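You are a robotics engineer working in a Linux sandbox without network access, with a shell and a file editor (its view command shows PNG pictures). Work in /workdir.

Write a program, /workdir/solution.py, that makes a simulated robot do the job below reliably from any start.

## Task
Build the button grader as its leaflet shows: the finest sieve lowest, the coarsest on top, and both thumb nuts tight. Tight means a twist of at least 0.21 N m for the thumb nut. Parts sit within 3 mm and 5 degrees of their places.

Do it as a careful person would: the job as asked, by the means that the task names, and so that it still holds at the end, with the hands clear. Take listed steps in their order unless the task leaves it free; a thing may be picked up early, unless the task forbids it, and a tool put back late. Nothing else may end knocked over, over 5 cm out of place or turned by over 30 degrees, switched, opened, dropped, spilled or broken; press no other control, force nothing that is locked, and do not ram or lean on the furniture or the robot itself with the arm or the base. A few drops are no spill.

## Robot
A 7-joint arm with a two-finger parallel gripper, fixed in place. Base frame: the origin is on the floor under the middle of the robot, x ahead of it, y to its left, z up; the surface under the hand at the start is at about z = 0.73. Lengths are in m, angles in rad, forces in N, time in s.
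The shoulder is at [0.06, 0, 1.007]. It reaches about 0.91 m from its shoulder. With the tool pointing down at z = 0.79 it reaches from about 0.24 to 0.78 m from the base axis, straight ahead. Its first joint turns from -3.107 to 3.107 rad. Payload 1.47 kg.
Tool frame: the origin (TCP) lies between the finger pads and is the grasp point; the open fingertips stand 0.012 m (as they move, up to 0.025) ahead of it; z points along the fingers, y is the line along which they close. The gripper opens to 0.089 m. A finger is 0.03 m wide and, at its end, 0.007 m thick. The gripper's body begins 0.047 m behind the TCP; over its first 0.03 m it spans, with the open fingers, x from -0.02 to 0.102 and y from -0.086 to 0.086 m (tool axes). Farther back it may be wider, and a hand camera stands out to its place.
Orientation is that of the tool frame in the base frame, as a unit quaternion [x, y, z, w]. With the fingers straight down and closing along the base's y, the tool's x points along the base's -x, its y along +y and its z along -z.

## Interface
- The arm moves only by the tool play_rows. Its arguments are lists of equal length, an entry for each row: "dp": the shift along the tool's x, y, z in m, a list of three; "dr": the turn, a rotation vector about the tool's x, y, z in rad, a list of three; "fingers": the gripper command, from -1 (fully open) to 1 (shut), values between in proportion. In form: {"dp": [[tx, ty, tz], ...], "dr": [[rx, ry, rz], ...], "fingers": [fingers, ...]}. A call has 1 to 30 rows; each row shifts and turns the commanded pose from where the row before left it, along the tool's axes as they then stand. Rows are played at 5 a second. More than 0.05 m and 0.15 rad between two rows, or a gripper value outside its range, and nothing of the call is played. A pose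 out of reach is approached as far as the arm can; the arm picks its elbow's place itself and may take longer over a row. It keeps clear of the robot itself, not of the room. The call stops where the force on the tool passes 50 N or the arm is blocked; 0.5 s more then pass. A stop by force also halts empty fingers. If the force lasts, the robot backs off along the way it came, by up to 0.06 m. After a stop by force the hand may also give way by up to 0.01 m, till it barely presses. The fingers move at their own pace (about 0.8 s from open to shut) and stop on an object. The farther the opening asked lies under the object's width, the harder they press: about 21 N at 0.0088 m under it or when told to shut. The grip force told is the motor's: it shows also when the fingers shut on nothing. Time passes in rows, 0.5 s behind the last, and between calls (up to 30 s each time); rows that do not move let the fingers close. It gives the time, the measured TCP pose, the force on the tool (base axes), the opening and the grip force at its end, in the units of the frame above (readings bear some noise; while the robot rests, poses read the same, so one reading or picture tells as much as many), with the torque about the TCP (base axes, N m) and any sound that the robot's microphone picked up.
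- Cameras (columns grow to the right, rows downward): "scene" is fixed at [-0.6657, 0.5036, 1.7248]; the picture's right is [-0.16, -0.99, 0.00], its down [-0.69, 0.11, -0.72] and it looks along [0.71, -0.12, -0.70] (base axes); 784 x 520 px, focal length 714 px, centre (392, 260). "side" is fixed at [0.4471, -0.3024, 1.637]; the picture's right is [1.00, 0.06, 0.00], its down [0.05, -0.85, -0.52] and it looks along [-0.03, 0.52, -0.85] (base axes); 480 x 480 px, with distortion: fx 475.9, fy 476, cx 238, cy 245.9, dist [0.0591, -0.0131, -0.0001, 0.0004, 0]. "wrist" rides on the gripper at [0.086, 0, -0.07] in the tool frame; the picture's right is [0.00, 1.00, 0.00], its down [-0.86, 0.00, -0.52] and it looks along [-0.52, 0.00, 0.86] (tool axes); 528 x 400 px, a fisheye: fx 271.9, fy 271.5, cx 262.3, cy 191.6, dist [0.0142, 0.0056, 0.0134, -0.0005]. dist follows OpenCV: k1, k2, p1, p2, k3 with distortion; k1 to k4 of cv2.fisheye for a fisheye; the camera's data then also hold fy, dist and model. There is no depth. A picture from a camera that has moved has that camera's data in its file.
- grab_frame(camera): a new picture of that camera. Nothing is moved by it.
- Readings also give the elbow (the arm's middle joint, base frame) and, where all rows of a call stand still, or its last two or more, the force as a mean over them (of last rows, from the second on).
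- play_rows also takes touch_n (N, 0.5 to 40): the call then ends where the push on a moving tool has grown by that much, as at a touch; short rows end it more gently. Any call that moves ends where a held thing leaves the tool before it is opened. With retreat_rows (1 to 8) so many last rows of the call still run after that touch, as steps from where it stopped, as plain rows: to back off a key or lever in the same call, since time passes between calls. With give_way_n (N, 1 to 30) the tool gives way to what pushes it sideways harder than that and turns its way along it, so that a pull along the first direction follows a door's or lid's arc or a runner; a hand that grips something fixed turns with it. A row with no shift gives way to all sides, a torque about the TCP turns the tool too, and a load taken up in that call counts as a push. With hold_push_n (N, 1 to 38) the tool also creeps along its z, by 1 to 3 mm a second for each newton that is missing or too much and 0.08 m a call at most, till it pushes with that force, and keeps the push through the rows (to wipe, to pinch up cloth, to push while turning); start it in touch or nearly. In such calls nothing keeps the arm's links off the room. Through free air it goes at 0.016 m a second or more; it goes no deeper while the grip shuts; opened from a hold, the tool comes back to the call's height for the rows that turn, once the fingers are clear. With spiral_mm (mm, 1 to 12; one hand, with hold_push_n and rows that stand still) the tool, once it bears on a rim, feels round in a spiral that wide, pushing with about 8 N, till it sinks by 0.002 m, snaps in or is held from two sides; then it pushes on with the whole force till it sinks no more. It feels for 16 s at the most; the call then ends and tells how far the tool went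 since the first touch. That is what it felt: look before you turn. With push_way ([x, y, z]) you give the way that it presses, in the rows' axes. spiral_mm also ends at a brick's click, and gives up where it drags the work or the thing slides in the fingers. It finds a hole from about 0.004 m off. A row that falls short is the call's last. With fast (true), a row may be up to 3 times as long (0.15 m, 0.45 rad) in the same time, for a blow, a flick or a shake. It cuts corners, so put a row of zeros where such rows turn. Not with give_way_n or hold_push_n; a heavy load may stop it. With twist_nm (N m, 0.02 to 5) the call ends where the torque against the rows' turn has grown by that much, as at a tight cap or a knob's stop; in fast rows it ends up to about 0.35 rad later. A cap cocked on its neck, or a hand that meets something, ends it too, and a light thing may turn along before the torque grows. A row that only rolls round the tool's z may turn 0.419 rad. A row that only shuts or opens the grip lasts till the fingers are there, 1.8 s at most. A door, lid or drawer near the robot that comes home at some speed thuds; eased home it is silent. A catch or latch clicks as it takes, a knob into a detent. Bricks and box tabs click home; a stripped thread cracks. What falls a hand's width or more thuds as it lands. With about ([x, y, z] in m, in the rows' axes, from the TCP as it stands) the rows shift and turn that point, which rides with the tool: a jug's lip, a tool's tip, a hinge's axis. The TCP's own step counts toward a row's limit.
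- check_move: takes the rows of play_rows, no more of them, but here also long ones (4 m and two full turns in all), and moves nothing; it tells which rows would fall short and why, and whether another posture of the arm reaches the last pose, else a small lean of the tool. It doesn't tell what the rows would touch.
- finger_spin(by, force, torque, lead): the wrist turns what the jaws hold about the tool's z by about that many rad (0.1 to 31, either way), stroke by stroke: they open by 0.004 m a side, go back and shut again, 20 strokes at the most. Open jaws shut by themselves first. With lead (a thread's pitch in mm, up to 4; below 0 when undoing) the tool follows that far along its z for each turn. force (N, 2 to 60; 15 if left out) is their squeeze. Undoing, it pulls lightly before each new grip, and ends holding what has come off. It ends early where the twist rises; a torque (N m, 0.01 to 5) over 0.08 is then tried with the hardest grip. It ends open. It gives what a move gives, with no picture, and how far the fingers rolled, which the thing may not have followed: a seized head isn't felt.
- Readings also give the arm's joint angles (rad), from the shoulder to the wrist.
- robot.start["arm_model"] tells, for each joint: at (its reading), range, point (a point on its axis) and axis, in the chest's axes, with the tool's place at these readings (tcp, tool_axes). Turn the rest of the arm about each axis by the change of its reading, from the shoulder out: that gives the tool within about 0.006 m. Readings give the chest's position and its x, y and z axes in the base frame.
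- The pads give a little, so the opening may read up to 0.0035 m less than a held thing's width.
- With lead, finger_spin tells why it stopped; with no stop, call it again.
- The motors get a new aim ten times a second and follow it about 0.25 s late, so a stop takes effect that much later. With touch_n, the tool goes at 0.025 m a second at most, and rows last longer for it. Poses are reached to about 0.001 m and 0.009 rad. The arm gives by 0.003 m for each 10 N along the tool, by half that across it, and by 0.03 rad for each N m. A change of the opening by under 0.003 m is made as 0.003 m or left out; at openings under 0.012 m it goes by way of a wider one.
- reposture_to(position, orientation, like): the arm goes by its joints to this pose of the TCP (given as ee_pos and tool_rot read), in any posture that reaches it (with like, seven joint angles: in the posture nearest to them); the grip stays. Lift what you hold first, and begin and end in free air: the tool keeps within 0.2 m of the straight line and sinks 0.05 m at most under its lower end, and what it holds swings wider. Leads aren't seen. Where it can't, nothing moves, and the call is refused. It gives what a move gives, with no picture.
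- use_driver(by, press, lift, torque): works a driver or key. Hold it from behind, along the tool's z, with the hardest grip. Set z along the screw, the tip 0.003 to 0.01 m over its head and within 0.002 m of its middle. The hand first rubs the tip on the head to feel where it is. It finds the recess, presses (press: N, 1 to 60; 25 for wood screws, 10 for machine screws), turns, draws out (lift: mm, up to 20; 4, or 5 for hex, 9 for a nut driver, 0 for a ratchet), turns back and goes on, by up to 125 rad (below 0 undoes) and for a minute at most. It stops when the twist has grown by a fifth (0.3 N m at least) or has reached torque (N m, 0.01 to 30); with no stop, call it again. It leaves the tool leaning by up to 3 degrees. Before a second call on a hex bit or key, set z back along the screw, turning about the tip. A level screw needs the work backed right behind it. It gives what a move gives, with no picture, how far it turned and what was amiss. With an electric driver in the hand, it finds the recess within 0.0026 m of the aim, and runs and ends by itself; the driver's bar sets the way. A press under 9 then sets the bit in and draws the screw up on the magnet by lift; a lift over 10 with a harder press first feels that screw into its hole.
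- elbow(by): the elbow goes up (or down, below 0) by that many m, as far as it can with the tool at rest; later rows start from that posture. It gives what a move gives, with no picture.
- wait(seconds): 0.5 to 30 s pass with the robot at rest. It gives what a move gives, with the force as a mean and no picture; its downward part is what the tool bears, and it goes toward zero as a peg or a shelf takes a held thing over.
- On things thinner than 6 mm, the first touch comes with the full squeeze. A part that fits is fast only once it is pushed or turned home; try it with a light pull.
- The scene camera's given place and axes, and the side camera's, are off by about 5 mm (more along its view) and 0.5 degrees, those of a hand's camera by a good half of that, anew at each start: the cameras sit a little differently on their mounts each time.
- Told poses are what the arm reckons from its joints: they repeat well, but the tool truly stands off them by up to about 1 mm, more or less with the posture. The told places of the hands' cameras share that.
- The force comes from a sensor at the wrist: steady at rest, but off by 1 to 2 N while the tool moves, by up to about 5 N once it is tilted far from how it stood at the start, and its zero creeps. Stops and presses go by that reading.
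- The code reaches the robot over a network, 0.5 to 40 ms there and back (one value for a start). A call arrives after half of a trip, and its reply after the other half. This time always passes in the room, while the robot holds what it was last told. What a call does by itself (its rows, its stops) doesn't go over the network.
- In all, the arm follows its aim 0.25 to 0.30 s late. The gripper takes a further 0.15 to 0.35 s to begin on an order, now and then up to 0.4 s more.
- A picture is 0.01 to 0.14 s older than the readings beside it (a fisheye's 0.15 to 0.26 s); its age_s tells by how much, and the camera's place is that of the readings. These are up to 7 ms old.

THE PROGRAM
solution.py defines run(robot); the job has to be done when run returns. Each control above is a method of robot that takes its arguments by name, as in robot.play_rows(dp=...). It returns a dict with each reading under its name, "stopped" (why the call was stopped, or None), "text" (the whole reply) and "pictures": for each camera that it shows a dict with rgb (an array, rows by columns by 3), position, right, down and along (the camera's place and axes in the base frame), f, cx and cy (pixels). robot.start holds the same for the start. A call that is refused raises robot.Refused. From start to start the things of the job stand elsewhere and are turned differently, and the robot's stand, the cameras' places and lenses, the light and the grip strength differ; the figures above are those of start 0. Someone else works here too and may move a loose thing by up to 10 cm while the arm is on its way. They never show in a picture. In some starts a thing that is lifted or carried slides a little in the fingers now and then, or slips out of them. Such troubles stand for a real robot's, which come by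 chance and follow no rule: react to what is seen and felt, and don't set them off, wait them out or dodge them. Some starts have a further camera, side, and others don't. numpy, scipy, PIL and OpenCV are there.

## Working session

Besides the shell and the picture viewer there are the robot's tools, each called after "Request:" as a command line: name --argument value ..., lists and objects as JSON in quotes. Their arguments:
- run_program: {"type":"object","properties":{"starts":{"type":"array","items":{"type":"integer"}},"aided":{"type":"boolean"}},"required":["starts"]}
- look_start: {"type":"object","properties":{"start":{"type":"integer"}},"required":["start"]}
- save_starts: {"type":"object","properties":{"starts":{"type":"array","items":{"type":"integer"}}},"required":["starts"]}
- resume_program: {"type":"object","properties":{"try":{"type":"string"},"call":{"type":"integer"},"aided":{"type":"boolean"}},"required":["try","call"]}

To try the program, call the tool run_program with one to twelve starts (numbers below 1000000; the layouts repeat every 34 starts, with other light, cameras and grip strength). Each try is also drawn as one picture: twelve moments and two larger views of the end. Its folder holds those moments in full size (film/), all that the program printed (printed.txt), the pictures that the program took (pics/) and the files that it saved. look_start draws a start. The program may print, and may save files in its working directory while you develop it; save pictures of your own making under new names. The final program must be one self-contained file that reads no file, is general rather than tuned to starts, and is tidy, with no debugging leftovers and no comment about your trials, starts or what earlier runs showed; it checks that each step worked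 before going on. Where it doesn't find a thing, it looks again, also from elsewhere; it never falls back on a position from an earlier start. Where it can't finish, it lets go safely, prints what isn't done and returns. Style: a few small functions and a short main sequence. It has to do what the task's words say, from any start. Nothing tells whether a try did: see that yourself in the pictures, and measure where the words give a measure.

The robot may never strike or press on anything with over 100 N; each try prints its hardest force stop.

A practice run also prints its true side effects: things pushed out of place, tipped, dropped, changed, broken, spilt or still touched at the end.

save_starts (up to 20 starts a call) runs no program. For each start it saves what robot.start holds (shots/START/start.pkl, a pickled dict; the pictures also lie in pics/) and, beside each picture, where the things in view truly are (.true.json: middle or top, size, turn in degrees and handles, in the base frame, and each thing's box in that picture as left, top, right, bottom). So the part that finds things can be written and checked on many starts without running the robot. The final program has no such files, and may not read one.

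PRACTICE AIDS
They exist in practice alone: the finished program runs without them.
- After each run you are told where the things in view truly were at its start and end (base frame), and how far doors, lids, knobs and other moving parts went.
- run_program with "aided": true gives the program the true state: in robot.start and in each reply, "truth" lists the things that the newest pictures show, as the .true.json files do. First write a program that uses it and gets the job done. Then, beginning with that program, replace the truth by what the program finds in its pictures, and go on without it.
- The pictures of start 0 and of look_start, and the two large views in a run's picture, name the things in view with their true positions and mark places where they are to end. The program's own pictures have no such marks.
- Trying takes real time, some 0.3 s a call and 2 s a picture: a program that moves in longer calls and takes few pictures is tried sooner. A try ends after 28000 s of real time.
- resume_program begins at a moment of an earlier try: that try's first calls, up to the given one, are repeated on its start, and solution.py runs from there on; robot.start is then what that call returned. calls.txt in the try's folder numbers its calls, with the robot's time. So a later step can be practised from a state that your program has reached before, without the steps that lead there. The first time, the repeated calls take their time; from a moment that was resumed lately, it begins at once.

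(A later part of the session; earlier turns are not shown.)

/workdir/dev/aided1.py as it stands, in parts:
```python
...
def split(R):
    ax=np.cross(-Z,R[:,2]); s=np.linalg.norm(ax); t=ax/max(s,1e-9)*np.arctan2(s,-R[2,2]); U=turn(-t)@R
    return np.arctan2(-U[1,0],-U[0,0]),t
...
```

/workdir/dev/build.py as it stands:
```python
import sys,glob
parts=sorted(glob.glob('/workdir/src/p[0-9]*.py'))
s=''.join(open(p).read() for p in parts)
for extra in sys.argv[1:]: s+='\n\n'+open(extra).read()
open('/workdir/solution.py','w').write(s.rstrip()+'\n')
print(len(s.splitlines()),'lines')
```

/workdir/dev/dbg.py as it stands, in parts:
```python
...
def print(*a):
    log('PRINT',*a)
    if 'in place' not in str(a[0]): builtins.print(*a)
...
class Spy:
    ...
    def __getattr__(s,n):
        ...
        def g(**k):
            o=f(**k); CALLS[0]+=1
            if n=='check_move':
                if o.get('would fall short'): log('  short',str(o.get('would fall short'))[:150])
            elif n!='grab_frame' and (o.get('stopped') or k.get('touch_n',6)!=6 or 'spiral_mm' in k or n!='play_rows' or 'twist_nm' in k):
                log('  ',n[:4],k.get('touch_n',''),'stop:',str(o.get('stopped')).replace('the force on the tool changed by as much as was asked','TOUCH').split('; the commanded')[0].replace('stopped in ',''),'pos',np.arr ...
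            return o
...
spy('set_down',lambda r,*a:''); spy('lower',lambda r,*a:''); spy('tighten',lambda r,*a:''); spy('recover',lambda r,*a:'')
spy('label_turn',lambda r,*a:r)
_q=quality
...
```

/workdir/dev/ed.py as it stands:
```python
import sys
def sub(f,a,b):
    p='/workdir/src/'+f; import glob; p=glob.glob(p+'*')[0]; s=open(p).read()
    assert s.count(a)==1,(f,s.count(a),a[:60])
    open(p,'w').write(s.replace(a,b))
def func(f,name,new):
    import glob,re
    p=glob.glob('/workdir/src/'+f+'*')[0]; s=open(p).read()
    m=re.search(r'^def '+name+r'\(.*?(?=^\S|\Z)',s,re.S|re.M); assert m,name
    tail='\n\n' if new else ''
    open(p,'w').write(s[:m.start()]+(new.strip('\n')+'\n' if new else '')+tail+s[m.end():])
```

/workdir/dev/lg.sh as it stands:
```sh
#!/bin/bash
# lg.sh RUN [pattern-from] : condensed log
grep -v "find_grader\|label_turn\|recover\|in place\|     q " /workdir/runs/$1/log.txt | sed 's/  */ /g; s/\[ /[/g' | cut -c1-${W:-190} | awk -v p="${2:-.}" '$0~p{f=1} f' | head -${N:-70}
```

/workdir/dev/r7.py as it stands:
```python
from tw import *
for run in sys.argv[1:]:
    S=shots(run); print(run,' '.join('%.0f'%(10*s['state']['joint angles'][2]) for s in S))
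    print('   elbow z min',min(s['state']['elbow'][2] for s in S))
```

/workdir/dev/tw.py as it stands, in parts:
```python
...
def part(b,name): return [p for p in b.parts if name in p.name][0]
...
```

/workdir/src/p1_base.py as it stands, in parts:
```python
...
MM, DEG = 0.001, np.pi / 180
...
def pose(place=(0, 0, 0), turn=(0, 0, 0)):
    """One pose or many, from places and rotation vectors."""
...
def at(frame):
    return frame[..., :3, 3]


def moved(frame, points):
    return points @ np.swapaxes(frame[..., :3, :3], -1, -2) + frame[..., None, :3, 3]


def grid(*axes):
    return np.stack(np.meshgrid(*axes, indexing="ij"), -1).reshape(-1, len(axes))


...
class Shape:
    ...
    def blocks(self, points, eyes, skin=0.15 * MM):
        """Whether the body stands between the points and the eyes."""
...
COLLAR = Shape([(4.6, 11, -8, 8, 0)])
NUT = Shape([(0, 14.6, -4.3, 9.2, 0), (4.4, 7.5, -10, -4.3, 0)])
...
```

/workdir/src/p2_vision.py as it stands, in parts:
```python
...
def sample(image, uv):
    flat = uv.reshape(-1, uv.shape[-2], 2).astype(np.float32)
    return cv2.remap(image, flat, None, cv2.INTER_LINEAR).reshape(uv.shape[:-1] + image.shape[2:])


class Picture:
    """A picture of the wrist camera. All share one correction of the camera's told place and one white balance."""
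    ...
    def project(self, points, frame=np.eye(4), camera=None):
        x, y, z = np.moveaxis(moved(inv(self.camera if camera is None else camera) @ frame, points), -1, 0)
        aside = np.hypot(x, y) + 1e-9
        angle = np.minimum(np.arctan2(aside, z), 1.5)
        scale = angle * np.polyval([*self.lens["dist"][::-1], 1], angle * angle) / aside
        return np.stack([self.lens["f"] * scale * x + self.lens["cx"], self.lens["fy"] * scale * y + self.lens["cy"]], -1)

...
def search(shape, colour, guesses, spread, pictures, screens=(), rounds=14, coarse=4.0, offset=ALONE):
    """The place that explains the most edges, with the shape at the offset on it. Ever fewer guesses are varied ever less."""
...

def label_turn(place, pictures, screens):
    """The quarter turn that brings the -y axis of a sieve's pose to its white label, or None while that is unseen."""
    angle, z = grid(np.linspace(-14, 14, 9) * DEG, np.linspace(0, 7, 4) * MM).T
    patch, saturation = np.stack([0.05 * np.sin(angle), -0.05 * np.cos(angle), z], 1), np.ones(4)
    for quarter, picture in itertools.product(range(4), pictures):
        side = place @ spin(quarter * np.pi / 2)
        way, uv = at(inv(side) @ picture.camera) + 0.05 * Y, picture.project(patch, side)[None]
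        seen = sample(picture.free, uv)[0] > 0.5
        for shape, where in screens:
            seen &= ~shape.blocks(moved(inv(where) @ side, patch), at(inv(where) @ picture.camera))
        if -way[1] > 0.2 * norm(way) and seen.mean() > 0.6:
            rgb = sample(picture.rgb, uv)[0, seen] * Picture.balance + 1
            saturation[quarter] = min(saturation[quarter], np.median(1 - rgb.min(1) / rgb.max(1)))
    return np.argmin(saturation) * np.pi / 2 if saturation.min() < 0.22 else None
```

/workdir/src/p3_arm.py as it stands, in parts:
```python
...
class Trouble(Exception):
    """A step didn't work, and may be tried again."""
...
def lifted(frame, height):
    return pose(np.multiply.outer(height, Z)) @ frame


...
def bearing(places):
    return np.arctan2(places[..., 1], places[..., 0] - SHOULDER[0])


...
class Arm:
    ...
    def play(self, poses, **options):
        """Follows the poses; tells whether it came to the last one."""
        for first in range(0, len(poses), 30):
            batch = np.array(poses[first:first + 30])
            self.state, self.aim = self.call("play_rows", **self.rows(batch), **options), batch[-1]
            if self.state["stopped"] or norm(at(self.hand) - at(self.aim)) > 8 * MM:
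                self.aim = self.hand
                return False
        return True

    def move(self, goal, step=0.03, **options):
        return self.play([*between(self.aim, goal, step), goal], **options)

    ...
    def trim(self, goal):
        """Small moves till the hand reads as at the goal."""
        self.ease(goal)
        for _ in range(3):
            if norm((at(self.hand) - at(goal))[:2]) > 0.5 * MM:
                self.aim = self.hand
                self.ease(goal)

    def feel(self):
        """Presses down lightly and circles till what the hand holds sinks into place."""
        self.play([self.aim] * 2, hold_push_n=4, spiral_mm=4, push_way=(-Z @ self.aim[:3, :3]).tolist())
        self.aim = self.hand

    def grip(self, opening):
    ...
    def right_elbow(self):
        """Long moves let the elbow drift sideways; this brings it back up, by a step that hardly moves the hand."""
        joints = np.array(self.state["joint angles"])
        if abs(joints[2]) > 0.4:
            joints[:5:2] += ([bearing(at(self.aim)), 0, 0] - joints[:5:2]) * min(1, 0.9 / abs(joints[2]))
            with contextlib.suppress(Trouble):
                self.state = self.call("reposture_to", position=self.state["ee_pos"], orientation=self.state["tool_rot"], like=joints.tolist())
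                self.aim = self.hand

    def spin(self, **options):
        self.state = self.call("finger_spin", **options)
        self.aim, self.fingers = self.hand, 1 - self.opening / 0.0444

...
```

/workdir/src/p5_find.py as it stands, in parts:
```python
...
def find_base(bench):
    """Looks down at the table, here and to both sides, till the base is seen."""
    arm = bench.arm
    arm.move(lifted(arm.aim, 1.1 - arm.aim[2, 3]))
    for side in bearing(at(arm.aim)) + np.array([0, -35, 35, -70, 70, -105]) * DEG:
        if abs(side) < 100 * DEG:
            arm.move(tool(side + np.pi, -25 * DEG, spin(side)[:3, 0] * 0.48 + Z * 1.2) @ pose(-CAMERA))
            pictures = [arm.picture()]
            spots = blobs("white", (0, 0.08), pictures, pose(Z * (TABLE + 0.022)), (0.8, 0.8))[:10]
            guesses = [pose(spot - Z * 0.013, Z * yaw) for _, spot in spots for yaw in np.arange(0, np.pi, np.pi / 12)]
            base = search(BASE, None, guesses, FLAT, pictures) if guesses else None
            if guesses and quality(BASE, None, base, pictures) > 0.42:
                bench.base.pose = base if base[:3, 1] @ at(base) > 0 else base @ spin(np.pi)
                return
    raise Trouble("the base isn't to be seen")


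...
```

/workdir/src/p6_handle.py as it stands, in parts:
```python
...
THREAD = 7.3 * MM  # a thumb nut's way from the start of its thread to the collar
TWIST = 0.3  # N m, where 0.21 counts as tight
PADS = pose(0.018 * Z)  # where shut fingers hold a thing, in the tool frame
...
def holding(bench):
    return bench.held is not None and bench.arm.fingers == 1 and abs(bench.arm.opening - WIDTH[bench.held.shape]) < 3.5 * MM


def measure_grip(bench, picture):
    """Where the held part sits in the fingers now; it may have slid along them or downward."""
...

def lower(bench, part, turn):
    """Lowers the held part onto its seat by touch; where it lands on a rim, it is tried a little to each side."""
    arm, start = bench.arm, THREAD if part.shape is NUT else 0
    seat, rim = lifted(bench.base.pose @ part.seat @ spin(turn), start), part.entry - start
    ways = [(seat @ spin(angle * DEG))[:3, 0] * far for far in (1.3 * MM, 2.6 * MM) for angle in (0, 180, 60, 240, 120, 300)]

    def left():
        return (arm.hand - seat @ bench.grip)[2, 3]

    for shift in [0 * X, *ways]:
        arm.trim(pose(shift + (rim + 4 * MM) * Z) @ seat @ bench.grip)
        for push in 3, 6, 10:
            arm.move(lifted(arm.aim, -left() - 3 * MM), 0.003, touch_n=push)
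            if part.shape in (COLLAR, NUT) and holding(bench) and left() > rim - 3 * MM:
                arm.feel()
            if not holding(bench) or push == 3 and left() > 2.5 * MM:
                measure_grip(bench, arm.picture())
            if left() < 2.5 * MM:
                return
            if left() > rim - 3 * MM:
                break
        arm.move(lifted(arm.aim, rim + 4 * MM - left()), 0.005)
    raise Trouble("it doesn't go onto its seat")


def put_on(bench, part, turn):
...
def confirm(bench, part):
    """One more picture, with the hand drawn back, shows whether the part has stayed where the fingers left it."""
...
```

```bash
cd /workdir/dev; python - <<'E'
from ed import *
func('p2','label_turn','''
def label_turn(place, pictures, screens):
    """The quarter turn that brings the -y axis of a sieve's pose to its white label, or None while that is unseen."""
    def wall(middle, half):
        angle, z = grid((middle + np.linspace(-half, half, 9)) * DEG, np.linspace(0, 7, 4) * MM).T
        return np.stack([0.05 * np.sin(angle), -0.05 * np.cos(angle), z], 1)

    colourful = np.ones(4)
    for quarter, picture in itertools.product(range(4), pictures):
        side = place @ spin(quarter * np.pi / 2)
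        way = at(inv(side) @ picture.camera) + 0.05 * Y
        patches = np.array([wall(0, 14), wall(np.copysign(28, way[0]), 6)])
        uv = picture.project(patches, side)
        seen = sample(picture.free, uv) > 0.5
        for shape, where in screens:
            seen &= ~shape.blocks(moved(inv(where) @ side, patches), at(inv(where) @ picture.camera))
        if -way[1] > 0.2 * norm(way) and seen.mean(1).min() > 0.7:
            rgb = sample(picture.rgb, uv) * Picture.balance + 1
            label, beside = np.median(1 - rgb.min(2) / rgb.max(2), 1)
            colourful[quarter] = min(colourful[quarter], label / beside)
    return np.argmin(colourful) * np.pi / 2 if colourful.min() < 0.58 else None
''')
sub('p3','''            if self.state["stopped"] or norm(at(self.hand) - at(self.aim)) > 8 * MM:
                self.aim = self.hand
                return False
''','''            miss = norm(at(self.hand) - at(self.aim))
            if self.state["stopped"] or miss > 1.8 * MM:
                self.aim = self.hand
            if self.state["stopped"] or miss > 8 * MM:
                return False
''')
sub('p3','''    def feel(self):
        """Presses down lightly and circles till what the hand holds sinks into place."""
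        self.play([self.aim] * 2, hold_push_n=4, spiral_mm=4, push_way=(-Z @ self.aim[:3, :3]).tolist())
        self.aim = self.hand
''','''    def press(self, force, rows, **options):
        """Creeps straight down till the hand pushes with the force."""
        self.play([self.aim] * rows, hold_push_n=force, push_way=(-Z @ self.aim[:3, :3]).tolist(), **options)
        self.aim = self.hand
''')
func('p6','lower','''
def lower(bench, part, turn):
    """Lowers the held part onto its seat by touch; where it lands on a rim, it is tried a little to each side."""
    arm, start = bench.arm, THREAD if part.shape is NUT else 0
    seat, rim = lifted(bench.base.pose @ part.seat @ spin(turn), start), part.entry - start
    ways = [(seat @ spin(angle * DEG))[:3, 0] * far for far in (1.3 * MM, 2.6 * MM) for angle in (0, 180, 60, 240, 120, 300)]

    def left():
        return (arm.hand - seat @ bench.grip)[2, 3]

    for shift in [0 * X, *ways]:
        arm.trim(pose(shift + (rim + 4 * MM) * Z) @ seat @ bench.grip)
        arm.move(lifted(arm.aim, -left() - 3 * MM), 0.003, touch_n=3)
        if part.shape in (COLLAR, NUT) and holding(bench) and left() > rim - 3 * MM:
            arm.press(4, 2, spiral_mm=4)
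        for force in 6, 10:
            if holding(bench) and HOME < left() < rim - 3 * MM:
                arm.press(force, 20)
        if left() > HOME or not holding(bench):
            measure_grip(bench, arm.picture())
        if left() <= HOME:
            return
        arm.move(lifted(arm.aim, rim + 4 * MM - left()), 0.005)
    raise Trouble("it doesn't go onto its seat")
''')
sub('p6','TWIST = 0.3','HOME = 2.5 * MM  # a part that stops lower than this over its seat has gone home\nTWIST = 0.3')
sub('p5','''    arm.move(lifted(arm.aim, 1.1 - arm.aim[2, 3]))
''','''    arm.move(lifted(arm.aim, 1.1 - arm.aim[2, 3]))
    arm.play(arm.aim @ spin(np.linspace(0, -arm.state["joint angles"][6], 12)))
    arm.right_elbow()
''')
sub('p3','''        joints = np.array(self.state["joint angles"])
        if abs(joints[2]) > 0.4:
            joints[:5:2] += ([bearing(at(self.aim)), 0, 0] - joints[:5:2]) * min(1, 0.9 / abs(joints[2]))
            with contextlib.suppress(Trouble):
''','''        for _ in range(3):
            joints = np.array(self.state["joint angles"])
            if abs(joints[2]) < 0.4:
                return
            joints[:5:2] += ([bearing(at(self.aim)), 0, 0] - joints[:5:2]) * min(1, 0.8 / abs(joints[2]))
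            with contextlib.suppress(Trouble):
''')
sub('p3','by a step that hardly moves','by steps that hardly move')
E
sed -i "s/'spiral_mm' in k/'hold_push_n' in k/" dbg.py; python build.py dbg.py; python r7.py 022_start19 022_start11 022_start20;  N=14 W=180 ./lg.sh 022_start11 "examine clamp"; grep -h "^\[.*repo" ../runs/022_start*/log.txt | cut -c1-120 | head -5
```

```text
1229 lines
022_start19 -4 -3 -2 -3 -2 -10 2 8 -7 2 1 1 1 0 0 5 5 -2 -2 -6 -6 -6 -8 -11 -2 -2 -0 -2 -1 -1 -1 -2 -2 2 -2 -1 -2 1 4 -2 -1 -3 -4 -4 -7 2 3 2 2 2 2 2 4 2 3 2 4 1 0 0 -2 -2 -2 5 1 -0 -0 -2 -3 -3 -0 -4 -8 -8 -8 -9 -9 -9 -9 -9 -9 -9 -9 -9 -9 -9 -9 -8 -10 4 2 2 2 2 -5 -5 2 1 1 -7 -5 1 0 0 4 4 4 -3 -4 2 1 1 5 5 -7 -1 1 0 1 5 0 -5 -4 -3 -3 -3 2 1
   elbow z min 1.1491
022_start11 3 -3 -4 -3 -5 2 4 6 -7 -4 1 1 6 5 5 7 4 4 6 6 7 4 0 1 1 3 3 3 5 4 1 1 1 -0 5 3 3 1 -1 -0 -0 1 1 1 3 7 -0 -1 -3 2 -0 -0 -2 -2 -2 -4 -1 -0 1 2 2 2 3 8 -1 -1 -3 -6 3 3 3 3 3 7 -2 -0 -0 -4 -3 -3 -2 -1 0 -1 -0 -0 -0 -0 -0 -0 -0 -0 -0 -0 -0 -0 -0 -0 2 5 -1 -1 -6 -5 -5 -2 -4 -4 -4 -4 -4 -1 -4 -5 -3 -3 8 3 2 1 1 4 4 -0 4 2 0 0 2 3 3 -1 0 0 0 3 4
   elbow z min 1.064
022_start20 -3 -17 -7 -3 -3 -6 3 9 -5 -2 1 1 3 3 3 4 -2 -4 -2 -4 -6 0 0 -1 -1 -1 -3 -6 2 1 4 -1 0 0 2 2 2 6 1 -1 -1 -5 -5 -5 -6 1 3 3 4 2 2 5 5 5 8 -3 -2 -3 -0 1 -1 -1 -3 -3 -2 3 5 -4 -4 -6 -7 -7 -6 1 4 4 4 4 4 4 4 4 1 -2 3 -1 -1 8 -4 -2 -2 -2 -1 -1 -4 -3 1 0 0 4 4 -2 -4 4 -1 -1 2 -1 -4 -6 1 0 0 4 0
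   elbow z min 1.1189
[c343 p82 cpu72] examine clamp bar at [421.1 279.2 758.1] tilt 0.0 yaw -45.1 | err [0.1 0.2 0.1] ttilt 0 tyaw -45.0
[c350 p83 cpu72] play 5 stop: None pos [420.4 278.9 779.1] F [0.1 0. -0.9] Mz -0.010 w 45.6 t 532.9 
[c351 p83 cpu72] close_on clamp bar at [420.5 278.7 758.6] tilt 0.2 yaw -44.9 | err [-0.5 -0.3 0.6] ttilt 0 tyaw -45.0 part-in-hand [0.1 -0. 20.6] lean 0.0 w 26.0 hand lean 0
[c353 p84 cpu73] measure_grip clamp bar at [420.2 278.5 799. ] tilt 0.1 yaw -45.0 | err [0.2 -0.5 1. ] ttilt 0 tyaw -45.0 part-in-hand [0.3 -0.1 20.2] lean 0.0 w 26.0
[c356 p85 cpu73] measure_grip clamp bar at [509.2 367.8 973.9] tilt 0.0 yaw -45.0 | err [0.2 -0.2 0.9] ttilt 0 tyaw -45.0 part-in-hand [0.3 -0.2 19.6] lean 0.2 w 26.0
[c361 p85 cpu74] play 3 stop: row 3: TOUCH pos [531.8 390.3 981.1] F [0. -0.2 -2.5] Mz -0.010 w 26.0 t 547.4 
[c362 p86 cpu74] measure_grip clamp bar at [531.5 390.1 961.3] tilt 0.2 yaw -45.5 | err [-0.5 0.1 1.3] ttilt 0 tyaw -45.0 part-in-hand [-0.1 0.2 19.8] lean 0.2 w 26.0
[c365 p86 cpu74] play 3 stop: row 3: TOUCH pos [532.5 389.1 980.7] F [0. 0. -2.5] Mz -0.020 w 26.0 t 550.5 
[c366 p87 cpu74] measure_grip clamp bar at [532.5 388.9 961.2] tilt 0.4 yaw -46.0 | err [-0.5 -0.1 1.2] ttilt 0 tyaw -46.0 part-in-hand [0.1 0.1 19.5] lean 0.1 w 26.0
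[c370 p87 cpu74] play 3 stop: row 3: TOUCH pos [530.8 390.5 980.4] F [0.1 -0.5 -2.5] Mz -0.020 w 26.0 t 554.7 
[c371 p88 cpu74] measure_grip clamp bar at [530.9 390.3 960.7] tilt 0.2 yaw -45.9 | err [-0.1 -0.7 1.7] ttilt 1 tyaw -46.0 part-in-hand [0.2 0.1 19.7] lean 0.1 w 26.0
[c375 p88 cpu74] play 3 stop: row 3: TOUCH pos [533.1 390.2 981.3] F [0. -0.2 -2.4] Mz -0.020 w 26.0 t 558.6 
[c376 p89 cpu74] measure_grip clamp bar at [533.3 389.9 961.6] tilt 0.3 yaw -45.4 | err [0.3 -0.1 1.6] ttilt 0 tyaw -45.0 part-in-hand [0.3 -0. 19.7] lean 0.1 w 26.0
[c379 p89 cpu74] play 3 stop: row 4: TOUCH pos [529.7 389.5 979.5] F [-0.1 -0.5 -2.8] Mz -0.020 w 26.0 t 561.8 
[c10 p3 cpu2]    repo  stop: None pos [ 529.3  461.6 1016.1] F [-0.2  0.  -0.1] Mz 0.000 w 88.8 t 15.8 
[c17 p5 cpu2]    repo  stop: None pos [ 547.7  361.  1023.9] F [-0.2 -0.1  0. ] Mz 0.000 w 88.8 t 23.5 
[c27 p8 cpu25]    repo  stop: None pos [ 290.4  547.2 1036. ] F [ 0.  -0.1 -0.4] Mz 0.000 w 88.8 t 56.9 
[c31 p9 cpu25]    repo  stop: None pos [ 647.4 -134.7  872.9] F [-0.1 -0.2  0. ] Mz 0.000 w 88.8 t 64.7 
[c63 p16 cpu30]    repo  stop: None pos [257.8 397.3 885.8] F [-0.1  0.1 -0.1] Mz 0.010 w 18.8 t 112.9 
```

```bash
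cd /workdir/dev; cat > r9.py <<'E'
import re,sys,numpy as np
np.set_printoptions(precision=1,suppress=True,linewidth=200)
for run in sys.argv[1:]:
    L=open(f'/workdir/runs/{run}/log.txt').read().split('examine clamp bar',1)[1].split('clamp bar: in place')[0].splitlines()
    print(run)
    for l in L:
        m=re.search(r'(find_grader|measure_grip clamp bar|confirm.*) at \[(.*?)\] tilt (\S+) yaw (\S+) \| err \[(.*?)\] ttilt (\S+)',l)
        if m:
            p=np.array(m[2].split(),float); y=float(m[4])
            if m[1]=='find_grader': B=p; by=y; print('  base',p[:2],y,'err',m[5].split()[:2])
            elif p[2]>900 and 'B' in dir():
                c,s=np.cos(np.radians(by)),np.sin(np.radians(by)); d=p-B
                print('     %s x %.1f y %.1f yaw %.1f z %.0f tilt %s/%s'%(m[1][:4],c*d[0]+s*d[1],-s*d[0]+c*d[1],(y-by+90)%180-90,p[2],m[3],m[6]))
        elif 'lower' in l: print('  ',l[-40:])
E
python r9.py 022_start11 022_start20
```

```text
022_start11
  base [531.3 389.7] -45.8 err ['1.3', '0.7']
     meas x -0.1 y 0.4 yaw 0.3 z 961 tilt 0.2/0
     meas x 1.4 y 0.3 yaw -0.2 z 961 tilt 0.4/0
     meas x -0.7 y 0.1 yaw -0.1 z 961 tilt 0.2/1
     meas x 1.3 y 1.6 yaw 0.4 z 962 tilt 0.3/0
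     meas x -0.8 y -1.5 yaw 0.0 z 960 tilt 0.1/0
     meas x -0.9 y 1.5 yaw -0.2 z 962 tilt 0.1/0
     meas x 0.2 y -1.4 yaw -0.1 z 960 tilt 0.4/1
     meas x 3.0 y 0.7 yaw 0.4 z 962 tilt 0.4/0
     meas x -1.0 y -0.0 yaw -0.2 z 961 tilt 0.2/0
     meas x 0.7 y 3.0 yaw -0.2 z 962 tilt 0.3/0
     meas x -1.6 y -2.2 yaw -0.1 z 961 tilt 0.1/0
     meas x -1.8 y 2.3 yaw -0.1 z 961 tilt 0.2/0
     meas x 1.4 y -1.9 yaw 0.5 z 936 tilt 0.3/1
   ower TROUBLE it doesn't go onto its seat
     meas x 0.2 y -29.9 yaw 0.2 z 974 tilt 0.3/0
  base [530.7 388.8] -45.3 err ['0.7', '-0.2']
   [c460 p103 cpu78] lower 
  base [530.6 388.4] -45.1 err ['0.6', '-0.6']
     conf x 0.6 y -0.1 yaw -0.1 z 918 tilt 0.0/0
022_start20
     meas x 303.7 y -316.7 yaw -44.9 z 974 tilt 0.0/0
  base [550.3 -49.8] -89.8 err ['0.3', '0.2']
     meas x 0.7 y 0.5 yaw 0.2 z 961 tilt 0.1/0
     meas x 1.5 y 0.8 yaw 0.2 z 961 tilt 0.2/0
     meas x -0.9 y -0.6 yaw -0.3 z 946 tilt 0.3/0
     meas x 0.0 y 0.6 yaw -0.3 z 960 tilt 0.3/1
   [c337 p81 cpu71] lower 
  base [550.2 -49.4] -89.9 err ['0.2', '0.6']
     conf x 0.5 y 0.3 yaw -0.2 z 918 tilt 0.0/0
```

```bash
cd /workdir; ls; ls src dev; wc -l src/*.py; cat src/p1_base.py src/p2_vision.py
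```

```text
dev
pics
runs
shots
solution.py
src
start0
dev:
a.png
aided1.py
all.txt
b.png
build.py
c.png
c1.py
dbg.py
ed.py
fix0.npy
g1.py
g1b.py
g2.py
g3.py
gather.py
geo.py
lab.pkl
lg.sh
lib0.py
lib1.py
mont.py
probe.py
q1.py
q2.py
q3.py
q4.py
q5.py
q6.py
q7.py
q8.py
q9.py
r1.py
r2.py
r3.py
r4.py
r5.py
r6.py
r7.py
r8.py
r9.py
sc0.png
sc12.png
sc18.png
sc24.png
sc30.png
sc6.png
sets.py
stats.py
t1.py
t2.py
t3.py
t4.py
t5.py
t6.py
tv.py
tw.py
v1.py
v2.py
v3.py
v4.py
v5.py
x1.py
x2.py
x3.py

src:
p1_base.py
p2_vision.py
p3_arm.py
p4_world.py
p5_find.py
p6_handle.py
  143 src/p1_base.py
  226 src/p2_vision.py
  152 src/p3_arm.py
  127 src/p4_world.py
  205 src/p5_find.py
  306 src/p6_handle.py
 1159 total
"""Builds the button grader: pan, sieves from fine to coarse, cover, clamp bar, collars and thumb nuts.

Things are found by matching their outlines to pictures of the wrist camera. Poses are 4 x 4 matrices in the base frame.
"""
import contextlib
import itertools

import cv2
import numpy as np
from numpy.linalg import inv, norm
from scipy.spatial.transform import Rotation

X, Y, Z = np.eye(3)
MM, DEG = 0.001, np.pi / 180
ALONE = np.eye(4)
TABLE = 0.730
RANDOM = np.random.default_rng(0)


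# ---------------------------------------------------------------- geometry

def pose(place=(0, 0, 0), turn=(0, 0, 0)):
    """One pose or many, from places and rotation vectors."""
    place, turn = np.broadcast_arrays(np.asarray(place, float), np.asarray(turn, float))
    frame = np.tile(np.eye(4), place.shape[:-1] + (1, 1))
    frame[..., :3, 3] = place
    frame[..., :3, :3] = Rotation.from_rotvec(turn.reshape(-1, 3).copy()).as_matrix().reshape(place.shape + (3,))
    return frame


def spin(angle, axis=Z):
    return pose(turn=np.multiply.outer(angle, axis))


def nudge(steps):
    return pose(steps[..., :3], steps[..., 3:6])


def at(frame):
    return frame[..., :3, 3]


def moved(frame, points):
    return points @ np.swapaxes(frame[..., :3, :3], -1, -2) + frame[..., None, :3, 3]


def grid(*axes):
    return np.stack(np.meshgrid(*axes, indexing="ij"), -1).reshape(-1, len(axes))


def wrap(angle):
    return (angle + np.pi) % (2 * np.pi) - np.pi


def ramp(value, zero, one):
    return np.clip((value - zero) / (one - zero), 0, 1)


class Shape:
    """A rigid body of tubes (bore, radius, bottom, top, x) and boxes (half length, half width, bottom, top), in mm."""

    def __init__(self, tubes=(), boxes=()):
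        self.tubes, self.boxes = np.reshape(tubes, (-1, 5)) * MM, np.reshape(boxes, (-1, 4)) * MM
        lines = []
        for bore, radius, bottom, top, x in self.tubes:
            for r, z in itertools.product([bore, radius] if bore else [radius], [bottom, top]):
                angle = np.linspace(0, 2 * np.pi, int(np.clip(r / MM * 2, 12, 40)) + 1)
                r /= np.cos(angle[1] / 2)
                lines.append(np.stack([x + r * np.cos(angle), r * np.sin(angle), z + 0 * angle], 1))
        for length, width, bottom, top in self.boxes:
            for a, b in itertools.combinations(grid([-length, length], [-width, width], [bottom, top]), 2):
                if np.count_nonzero(a != b) == 1:
                    lines.append(np.linspace(a, b, int(np.clip(norm(a - b) / (8 * MM), 2, 24)) + 1))
        self.points = np.vstack([(line[1:] + line[:-1]) / 2 for line in lines])
        self.steps = np.vstack([line[1:] - line[:-1] for line in lines])
        flanks = []
        for _, radius, bottom, top, x in self.tubes:
            count = int(np.clip((top - bottom) / (4 * MM), 1, 12))
            step = (top - bottom) / count
            flanks += [(x, side * radius, bottom + (k + 0.5) * step, step) for k in range(count) for side in (-1, 1)]
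        self.flanks = np.reshape(flanks, (-1, 4))
        self.size, self.dots = norm(self.points, axis=1).max(), np.pad(self.points, [(0, 0), (0, 1)])

    def outline(self, eyes):
        """For each eye: points on the creases and the silhouette, the edge's piece at each, and which are in sight."""
        x, radius, z, step = self.flanks.T
        dx, dy = eyes[:, :1] - x, eyes[:, 1:2]
        angle = np.arctan2(dy, dx) + np.arccos(np.clip(radius / np.hypot(dx, dy), -1, 1))
        flank = np.stack([x + radius * np.cos(angle), radius * np.sin(angle), z + 0 * angle], -1)
        points = np.concatenate([np.broadcast_to(self.points, (len(eyes),) + self.points.shape), flank], 1)
        steps = np.vstack([self.steps, np.outer(step, Z)])
        return points, steps, ~self.blocks(points, eyes[:, None])

    def blocks(self, points, eyes, skin=0.15 * MM):
        """Whether the body stands between the points and the eyes."""
        px, py, pz = np.moveaxis(points, -1, 0).astype(np.float32)
        dx, dy, dz = np.moveaxis(eyes - points + 1e-9, -1, 0).astype(np.float32)

        def span(start, way, low, high):
            a, b = (float(low + skin) - start) / way, (float(high - skin) - start) / way
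            return np.maximum(np.minimum(a, b), 0), np.maximum(a, b)

        blocked = np.zeros(dx.shape, bool)
        for bore, radius, bottom, top, x in self.tubes.tolist():
            first, last = span(pz, dz, bottom, top)
            nearest = np.clip(-((px - x) * dx + py * dy) / (dx * dx + dy * dy), first, last)
            entry, leaving, least = ((px - x + t * dx) ** 2 + (py + t * dy) ** 2 for t in (first, last, nearest))
            blocked |= (last > first) & (least < (radius - skin) ** 2) & (np.maximum(entry, leaving) > (bore + skin) ** 2)
        for length, width, bottom, top in self.boxes:
            first, last = zip(span(px, dx, -length, length), span(py, dy, -width, width), span(pz, dz, bottom, top))
            blocked |= np.min(last, 0) > np.max(first, 0)
        return blocked

    def distance(self, points):
        """From the body, with its bores filled, to the points; below zero inside."""
        x, y, z = np.moveaxis(points, -1, 0)
        solids = [(np.hypot(x - middle, y) - radius, bottom, top) for _, radius, bottom, top, middle in self.tubes]
        solids += [(np.maximum(abs(x) - length, abs(y) - width), bottom, top) for length, width, bottom, top in self.boxes]
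        gaps = [(aside, np.maximum(bottom - z, z - top)) for aside, bottom, top in solids]
        return np.min([np.where((a > 0) & (b > 0), np.hypot(a, b), np.maximum(a, b)) for a, b in gaps], 0)


# Origins: the middle of each loose part, the middle of the base's and the board's underside, the middle of the leaflet's foot.
POST = 74
RING = [(47.7, 50, -7, 14, 0), (41.6, 47.2, -14, -6, 0)]
SIEVE = Shape(RING)
PAN = Shape(RING + [(0, 46, -13, -12, 0)])
COVER = Shape([(0, 50, -7, -3.7, 0), (0, 47.2, -14, -7, 0), (0, 15.5, -3.7, 13.6, 0)])
BAR = Shape([(0, 4.4, 6.9, 7, x) for x in (-POST, POST)], [(90, 13, -7, 7)])
COLLAR = Shape([(4.6, 11, -8, 8, 0)])
NUT = Shape([(0, 14.6, -4.3, 9.2, 0), (4.4, 7.5, -10, -4.3, 0)])
BASE = Shape([(48, 53, 13.3, 20.3, 0)] + [(0, 7.5, 13.3, 171, x) for x in (-POST, POST)]
             + [(0, 4, 171, 214, x) for x in (-POST, POST)], [(95, 62.5, 0, 13.3)])
BOARD = Shape(boxes=[(420, 160, 0, 9)])
LEAFLET = Shape(boxes=[(210, 1, 6, 306)])
REST = Shape(boxes=[(7, 22, -19, -7)])


def fingertip(opening):
    """How far the fingertips stand ahead of the TCP."""
    return np.interp(opening, [0, 0.018, 0.031, 0.044, 0.067, 0.089], [0.024, 0.025, 0.0245, 0.0234, 0.0192, 0.012])


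# ---------------------------------------------------------------- vision

HUES = {"red": (2, 11, 0.4), "orange": (25, 8, 0.55), "yellow": (46, 8, 0.55), "green": (132, 22, 0.35),
        "blue": (220, 22, 0.35), "brass": (62, 34, 0.58)}  # hue, its range, least saturation


def sample(image, uv):
    flat = uv.reshape(-1, uv.shape[-2], 2).astype(np.float32)
    return cv2.remap(image, flat, None, cv2.INTER_LINEAR).reshape(uv.shape[:-1] + image.shape[2:])


class Picture:
    """A picture of the wrist camera. All share one correction of the camera's told place and one white balance."""

    correction = np.eye(4)
    balance = np.ones(3, np.float32)

    def __init__(self, data, hand, opening):
        self.lens, self.hand, self.fields = data, hand, {}
        self.rgb = cv2.GaussianBlur(data["rgb"].astype(np.float32), (0, 0), 0.6)
        axes = Rotation.from_matrix(np.column_stack([data["right"], data["down"], data["along"]]))
        self.told = pose(data["position"], axes.as_rotvec())
        free = np.zeros(self.rgb.shape[:2], np.uint8)
        cv2.circle(free, (round(data["cx"]), round(data["cy"])), 295, 1, -1)
        free[345:] = 0
        for side, (thick, near, far) in itertools.product((-1, 1), [(7, 0, 20), (13, 17, 50), (60, 48, 90)]):
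            corners = grid([-15, 15], [0, thick], [-far, -near]) * MM + [0, opening / 2, fingertip(opening)]
            uv = self.project(moved(hand, corners * [1, side, 1]))
            cv2.fillConvexPoly(free, cv2.convexHull(uv.round().astype(np.int32)), 0)
        self.free = cv2.erode(free, np.ones((7, 7)), borderValue=0).astype(np.float32)

    @property
    def camera(self):
        return self.told @ Picture.correction

    def project(self, points, frame=np.eye(4), camera=None):
        x, y, z = np.moveaxis(moved(inv(self.camera if camera is None else camera) @ frame, points), -1, 0)
        aside = np.hypot(x, y) + 1e-9
        angle = np.minimum(np.arctan2(aside, z), 1.5)
        scale = angle * np.polyval([*self.lens["dist"][::-1], 1], angle * angle) / aside
        return np.stack([self.lens["f"] * scale * x + self.lens["cx"], self.lens["fy"] * scale * y + self.lens["cy"]], -1)

    def tint(self, colour):
        """How well each pixel fits the colour, from 0 to 1."""
        if colour not in self.fields:
            rgb = self.rgb * Picture.balance
            hue, saturation, value = np.moveaxis(cv2.cvtColor(rgb, cv2.COLOR_RGB2HSV), -1, 0)
            usual = float(np.median(rgb.min(2)[self.free > 0]))
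            if colour in HUES:
                middle, spread, least = HUES[colour]
                fit = ramp(abs((hue - middle + 180) % 360 - 180), spread + 4, spread - 2) * ramp(saturation, least - 0.08, least + 0.08)
            elif colour == "white":
                fit = ramp(rgb.min(2) / usual, 1.0, 1.8) * ramp(saturation, 0.32, 0.22)
            else:
                fit = ramp(value / usual, 0.95, 0.7) * ramp(saturation, 0.4, 0.25)
            self.fields[colour] = (fit * self.free).astype(np.float32)
        return self.fields[colour]

    def edges(self, colour, blur):
        """The edges' normals as vectors of twice their angle, blurred; with a hue, only edges beside that hue."""
        if (colour, blur) not in self.fields:
            if blur:
                field = cv2.GaussianBlur(self.edges(colour, 0), (0, 0), blur) * (2.5 * blur)
            else:
                gx, gy = (cv2.Sobel(self.rgb, -1, *order) / 8 for order in [(1, 0), (0, 1)])
                strength = np.sqrt((gx * gx + gy * gy).mean(2)) + 1e-3
                thin = cv2.Canny((gx * 8).astype(np.int16), (gy * 8).astype(np.int16), 8, 14, L2gradient=True) > 0
                weight = thin * self.free / (strength * (strength + 0.03 * float(np.median(self.rgb))))
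                if colour in HUES:
                    weight *= cv2.dilate(self.tint(colour), np.ones((7, 7)))
                field = np.dstack([(gx * gx - gy * gy).mean(2), 2 * (gx * gy).mean(2)]) * weight[..., None]
            self.fields[colour, blur] = field
        return self.fields[colour, blur]

    def trace(self, shape, poses, screens=()):
        """The shape's outline at each pose: its points, their pixels and normals, and the length in sight at each."""
        points, steps, seen = shape.outline(moved(inv(poses), at(self.camera)[None])[:, 0])
        uv = self.project(points, poses)
        along = self.project(points + 0.1 * steps, poses) - uv
        length = norm(along, axis=-1) + 1e-9
        middle = at(poses).mean(0)
        sight = np.linspace(at(self.camera), middle, 30)
        cone = np.linspace(5 * MM, 5 * MM + shape.size + norm(at(poses) - middle, axis=1).max(), 30)
        for screen, place in screens:
            if (screen.distance(moved(inv(place), sight)) < cone).any():
                seen &= ~screen.blocks(moved(inv(place) @ poses, points), at(inv(place) @ self.camera))
        return points, uv, along[..., ::-1] * [1, -1] / length[..., None], 10 * length * seen * (sample(self.free, uv) > 0.5)


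def support(shape, colour, poses, pictures, blur=1.0, screens=()):
    """For each pose: the length of outline that lies on edges in the pictures, and the length in sight."""
    found = length = 0
    for picture in pictures:
        _, uv, normal, piece = picture.trace(shape, poses, screens)
        field, nx, ny = sample(picture.edges(colour, blur), uv), normal[..., 0], normal[..., 1]
        found = found + (piece * np.minimum(field[..., 0] * (nx * nx - ny * ny) + field[..., 1] * 2 * nx * ny, 1)).sum(1)
        length = length + piece.sum(1)
    return found, length


def search(shape, colour, guesses, spread, pictures, screens=(), rounds=14, coarse=4.0, offset=ALONE):
    """The place that explains the most edges, with the shape at the offset on it. Ever fewer guesses are varied ever less."""
    def scores(places, blur):
        found, length = support(shape, colour, places @ offset, pictures, blur, screens)
        return found - 0.2 * length

    places = np.array(guesses)
    if len(places) > 300:
        score = np.concatenate([scores(batch, coarse) for batch in np.array_split(places, len(places) // 300)])
        places = places[np.argsort(-score)[:150]]
    for done in np.linspace(0, 1, rounds):
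        blur = float(max(1, 2 ** round(np.log2(coarse) * (1 - 1.3 * done))))
        steps = RANDOM.normal(size=(len(places), max(200 // len(places), 6), 6)) * spread * 0.08 ** done
        steps[:, 0] = 0
        trials = places[:, None] @ nudge(steps * RANDOM.uniform(0.3, 1, steps.shape[:2] + (1,)))
        score = scores(trials.reshape(-1, 4, 4), blur).reshape(len(places), -1)
        kept = np.argsort(-score.max(1))[:max(2, int(len(places) * 0.8))]
        places = trials[kept, score.argmax(1)[kept]]
    return places[0]


def edge_offsets(picture, uv, normal, reach):
    """How far along each normal the nearest clear edge lies, and how far that is to be trusted."""
    along = np.arange(-reach - 1, reach + 1.1, 0.25)
    profile = sample(picture.rgb, uv[:, None] + normal[:, None] * along[:, None])
    slope = norm(profile[:, 6:] - profile[:, :-6], axis=2)
    before, middle, after, along = slope[:, :-2], slope[:, 1:-1], slope[:, 2:], along[4:-4]
    peaks = middle * (middle >= before) * (middle > after)
    best = np.arange(len(uv)), np.argmax(peaks * np.exp(-2 * (along / reach) ** 2), 1)
    shift = 0.125 * (before - after)[best] / np.minimum((before - 2 * middle + after)[best], -1e-6)
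    return along[best[1]] + shift, peaks[best] ** 2 / (peaks[best] ** 2 + 30 ** 2)


def polish(bodies, place, spread, pictures, screens=(), reach=2.0, calibrate=False):
    """Least squares of the outlines' distances to edges. The bodies are (shape, pose on the place) and move as one."""
    spread = np.r_[spread, np.repeat([4 * MM, 0.7 * DEG], 3) * calibrate]
    free = np.flatnonzero(spread)
    change, correction = np.zeros(12), Picture.correction
    for _ in range(6):
        tries = change + np.vstack([np.zeros(12), 1e-3 * np.diag(spread)[free]])
        places, corrections = place @ nudge(tries), correction @ nudge(tries[:, 6:])
        Picture.correction = corrections[0]
        matrix, pull = np.eye(len(free)), -change[free] / spread[free]
        for picture, (shape, offset) in itertools.product(pictures, bodies):
            others = [*screens, *((other, places[0] @ where) for other, where in bodies if where is not offset)]
            points, uv, normal, piece = (a[0] for a in picture.trace(shape, places[:1] @ offset, others))
            seen = piece > 0.3
            if seen.any():
                miss, trust = edge_offsets(picture, uv[seen], normal[seen], reach)
                shifted = picture.project(points[seen], places[1:] @ offset, picture.told @ corrections[1:])
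                slopes = ((shifted - uv[seen]) * normal[seen]).sum(2) / 1e-3
                weight = trust * np.minimum(piece[seen], 6) / 3 / (1 + (3 * miss / reach) ** 2) ** 2
                matrix, pull = matrix + slopes * weight @ slopes.T, pull + slopes @ (weight * miss)
        change[free] += np.linalg.solve(matrix, pull) * spread[free]
    return place @ nudge(change)


def blobs(colour, radii, pictures, frame, half, screens=()):
    """Places on the frame's plane where an annulus of the colour stands out from its surroundings, with their contrast."""
    cell = 2.5 * MM
    xs, ys = (np.arange(-h, h, cell) for h in half)
    points = moved(frame, grid(xs, ys, [0])).reshape(len(xs), len(ys), 3)
    total = seen = 0
    for picture in pictures:
        uv, eye = picture.project(points), at(picture.camera)
        tint, weight = sample(picture.tint(colour), uv), norm(points - eye, axis=2) ** -4
        lit = tint > 0.02
        for shape, place in screens:
            local = moved(inv(place), points[lit])
            weight[lit] *= ~shape.blocks(local, at(inv(place) @ picture.camera)) & (shape.distance(local) > 3 * MM)
        total, seen = total + weight * tint, seen + weight * sample(picture.free, uv)
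    inner, outer = radii
    span = np.arange(-round(1.7 * outer / cell) - 1, round(1.7 * outer / cell) + 2) * cell
    away = np.hypot(span, span[:, None])
    part, around = (away >= inner) & (away <= outer), (away > max(1.3 * outer, outer + 6 * MM)) & (away <= span[-1])
    sector = np.round(np.arctan2(span, span[:, None]) * 4 / np.pi) % 8
    masks = [part] + [around & (sector == k) for k in range(8)]
    inside, *beside = (cv2.filter2D(total / (seen + 1e-9), -1, mask / mask.sum()) for mask in masks)
    contrast = inside - np.sort(beside, 0)[-2:].mean(0)
    peaks = (contrast == cv2.dilate(contrast, (away <= 1.5 * outer).astype(np.uint8))) & (contrast > 0.08)
    return sorted(zip(contrast[peaks], points[peaks]), key=lambda peak: -peak[0])


def quality(shape, colour, place, pictures, screens=()):
    """The share of the outline that lies on edges."""
    found, length = support(shape, colour, place[None], pictures, 1.0, screens)
    return found[0] / max(length[0], 40)


def mesh_turn(place, pictures):
    """By how much a sieve's wires are turned from the axes of its pose, within 45 degrees."""
    span = np.arange(-38, 38, 0.5) * MM
    points, angles, energy = grid(span, span, [-12 * MM]), np.arange(0, 180, 0.5) * DEG, 0
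    for picture in pictures:
        uv = picture.project(points, place).reshape(len(span), len(span), 2)
        grey = sample(picture.rgb, uv).mean(2)
        wires = np.clip(grey - cv2.GaussianBlur(grey, (0, 0), 4), -25, 25) * sample(picture.free, uv)
        seen = (norm(points[:, :2], axis=1) < 38 * MM) & ~SIEVE.blocks(points, at(inv(place) @ picture.camera))
        strips = (np.stack([np.cos(angles), np.sin(angles)], 1) @ points[seen, :2].T / 0.0007 + 60).astype(int)
        energy = energy + np.array([(np.bincount(strip, wires.ravel()[seen]) ** 2).sum() for strip in strips])
    energy = energy.reshape(2, -1).sum(0)
    return wrap(4 * angles[np.argmax(sum(np.roll(energy, shift) for shift in range(-3, 4)))]) / 4


def label_turn(place, pictures, screens):
    """The quarter turn that brings the -y axis of a sieve's pose to its white label, or None while that is unseen."""
    def wall(middle, half):
        angle, z = grid((middle + np.linspace(-half, half, 9)) * DEG, np.linspace(0, 7, 4) * MM).T
        return np.stack([0.05 * np.sin(angle), -0.05 * np.cos(angle), z], 1)

    colourful = np.ones(4)
    for quarter, picture in itertools.product(range(4), pictures):
        side = place @ spin(quarter * np.pi / 2)
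        way = at(inv(side) @ picture.camera) + 0.05 * Y
        patches = np.array([wall(0, 14), wall(np.copysign(28, way[0]), 6)])
        uv = picture.project(patches, side)
        seen = sample(picture.free, uv) > 0.5
        for shape, where in screens:
            seen &= ~shape.blocks(moved(inv(where) @ side, patches), at(inv(where) @ picture.camera))
        if -way[1] > 0.2 * norm(way) and seen.mean(1).min() > 0.7:
            rgb = sample(picture.rgb, uv) * Picture.balance + 1
            label, beside = np.median(1 - rgb.min(2) / rgb.max(2), 1)
            colourful[quarter] = min(colourful[quarter], label / beside)
    return np.argmin(colourful) * np.pi / 2 if colourful.min() < 0.58 else None
```

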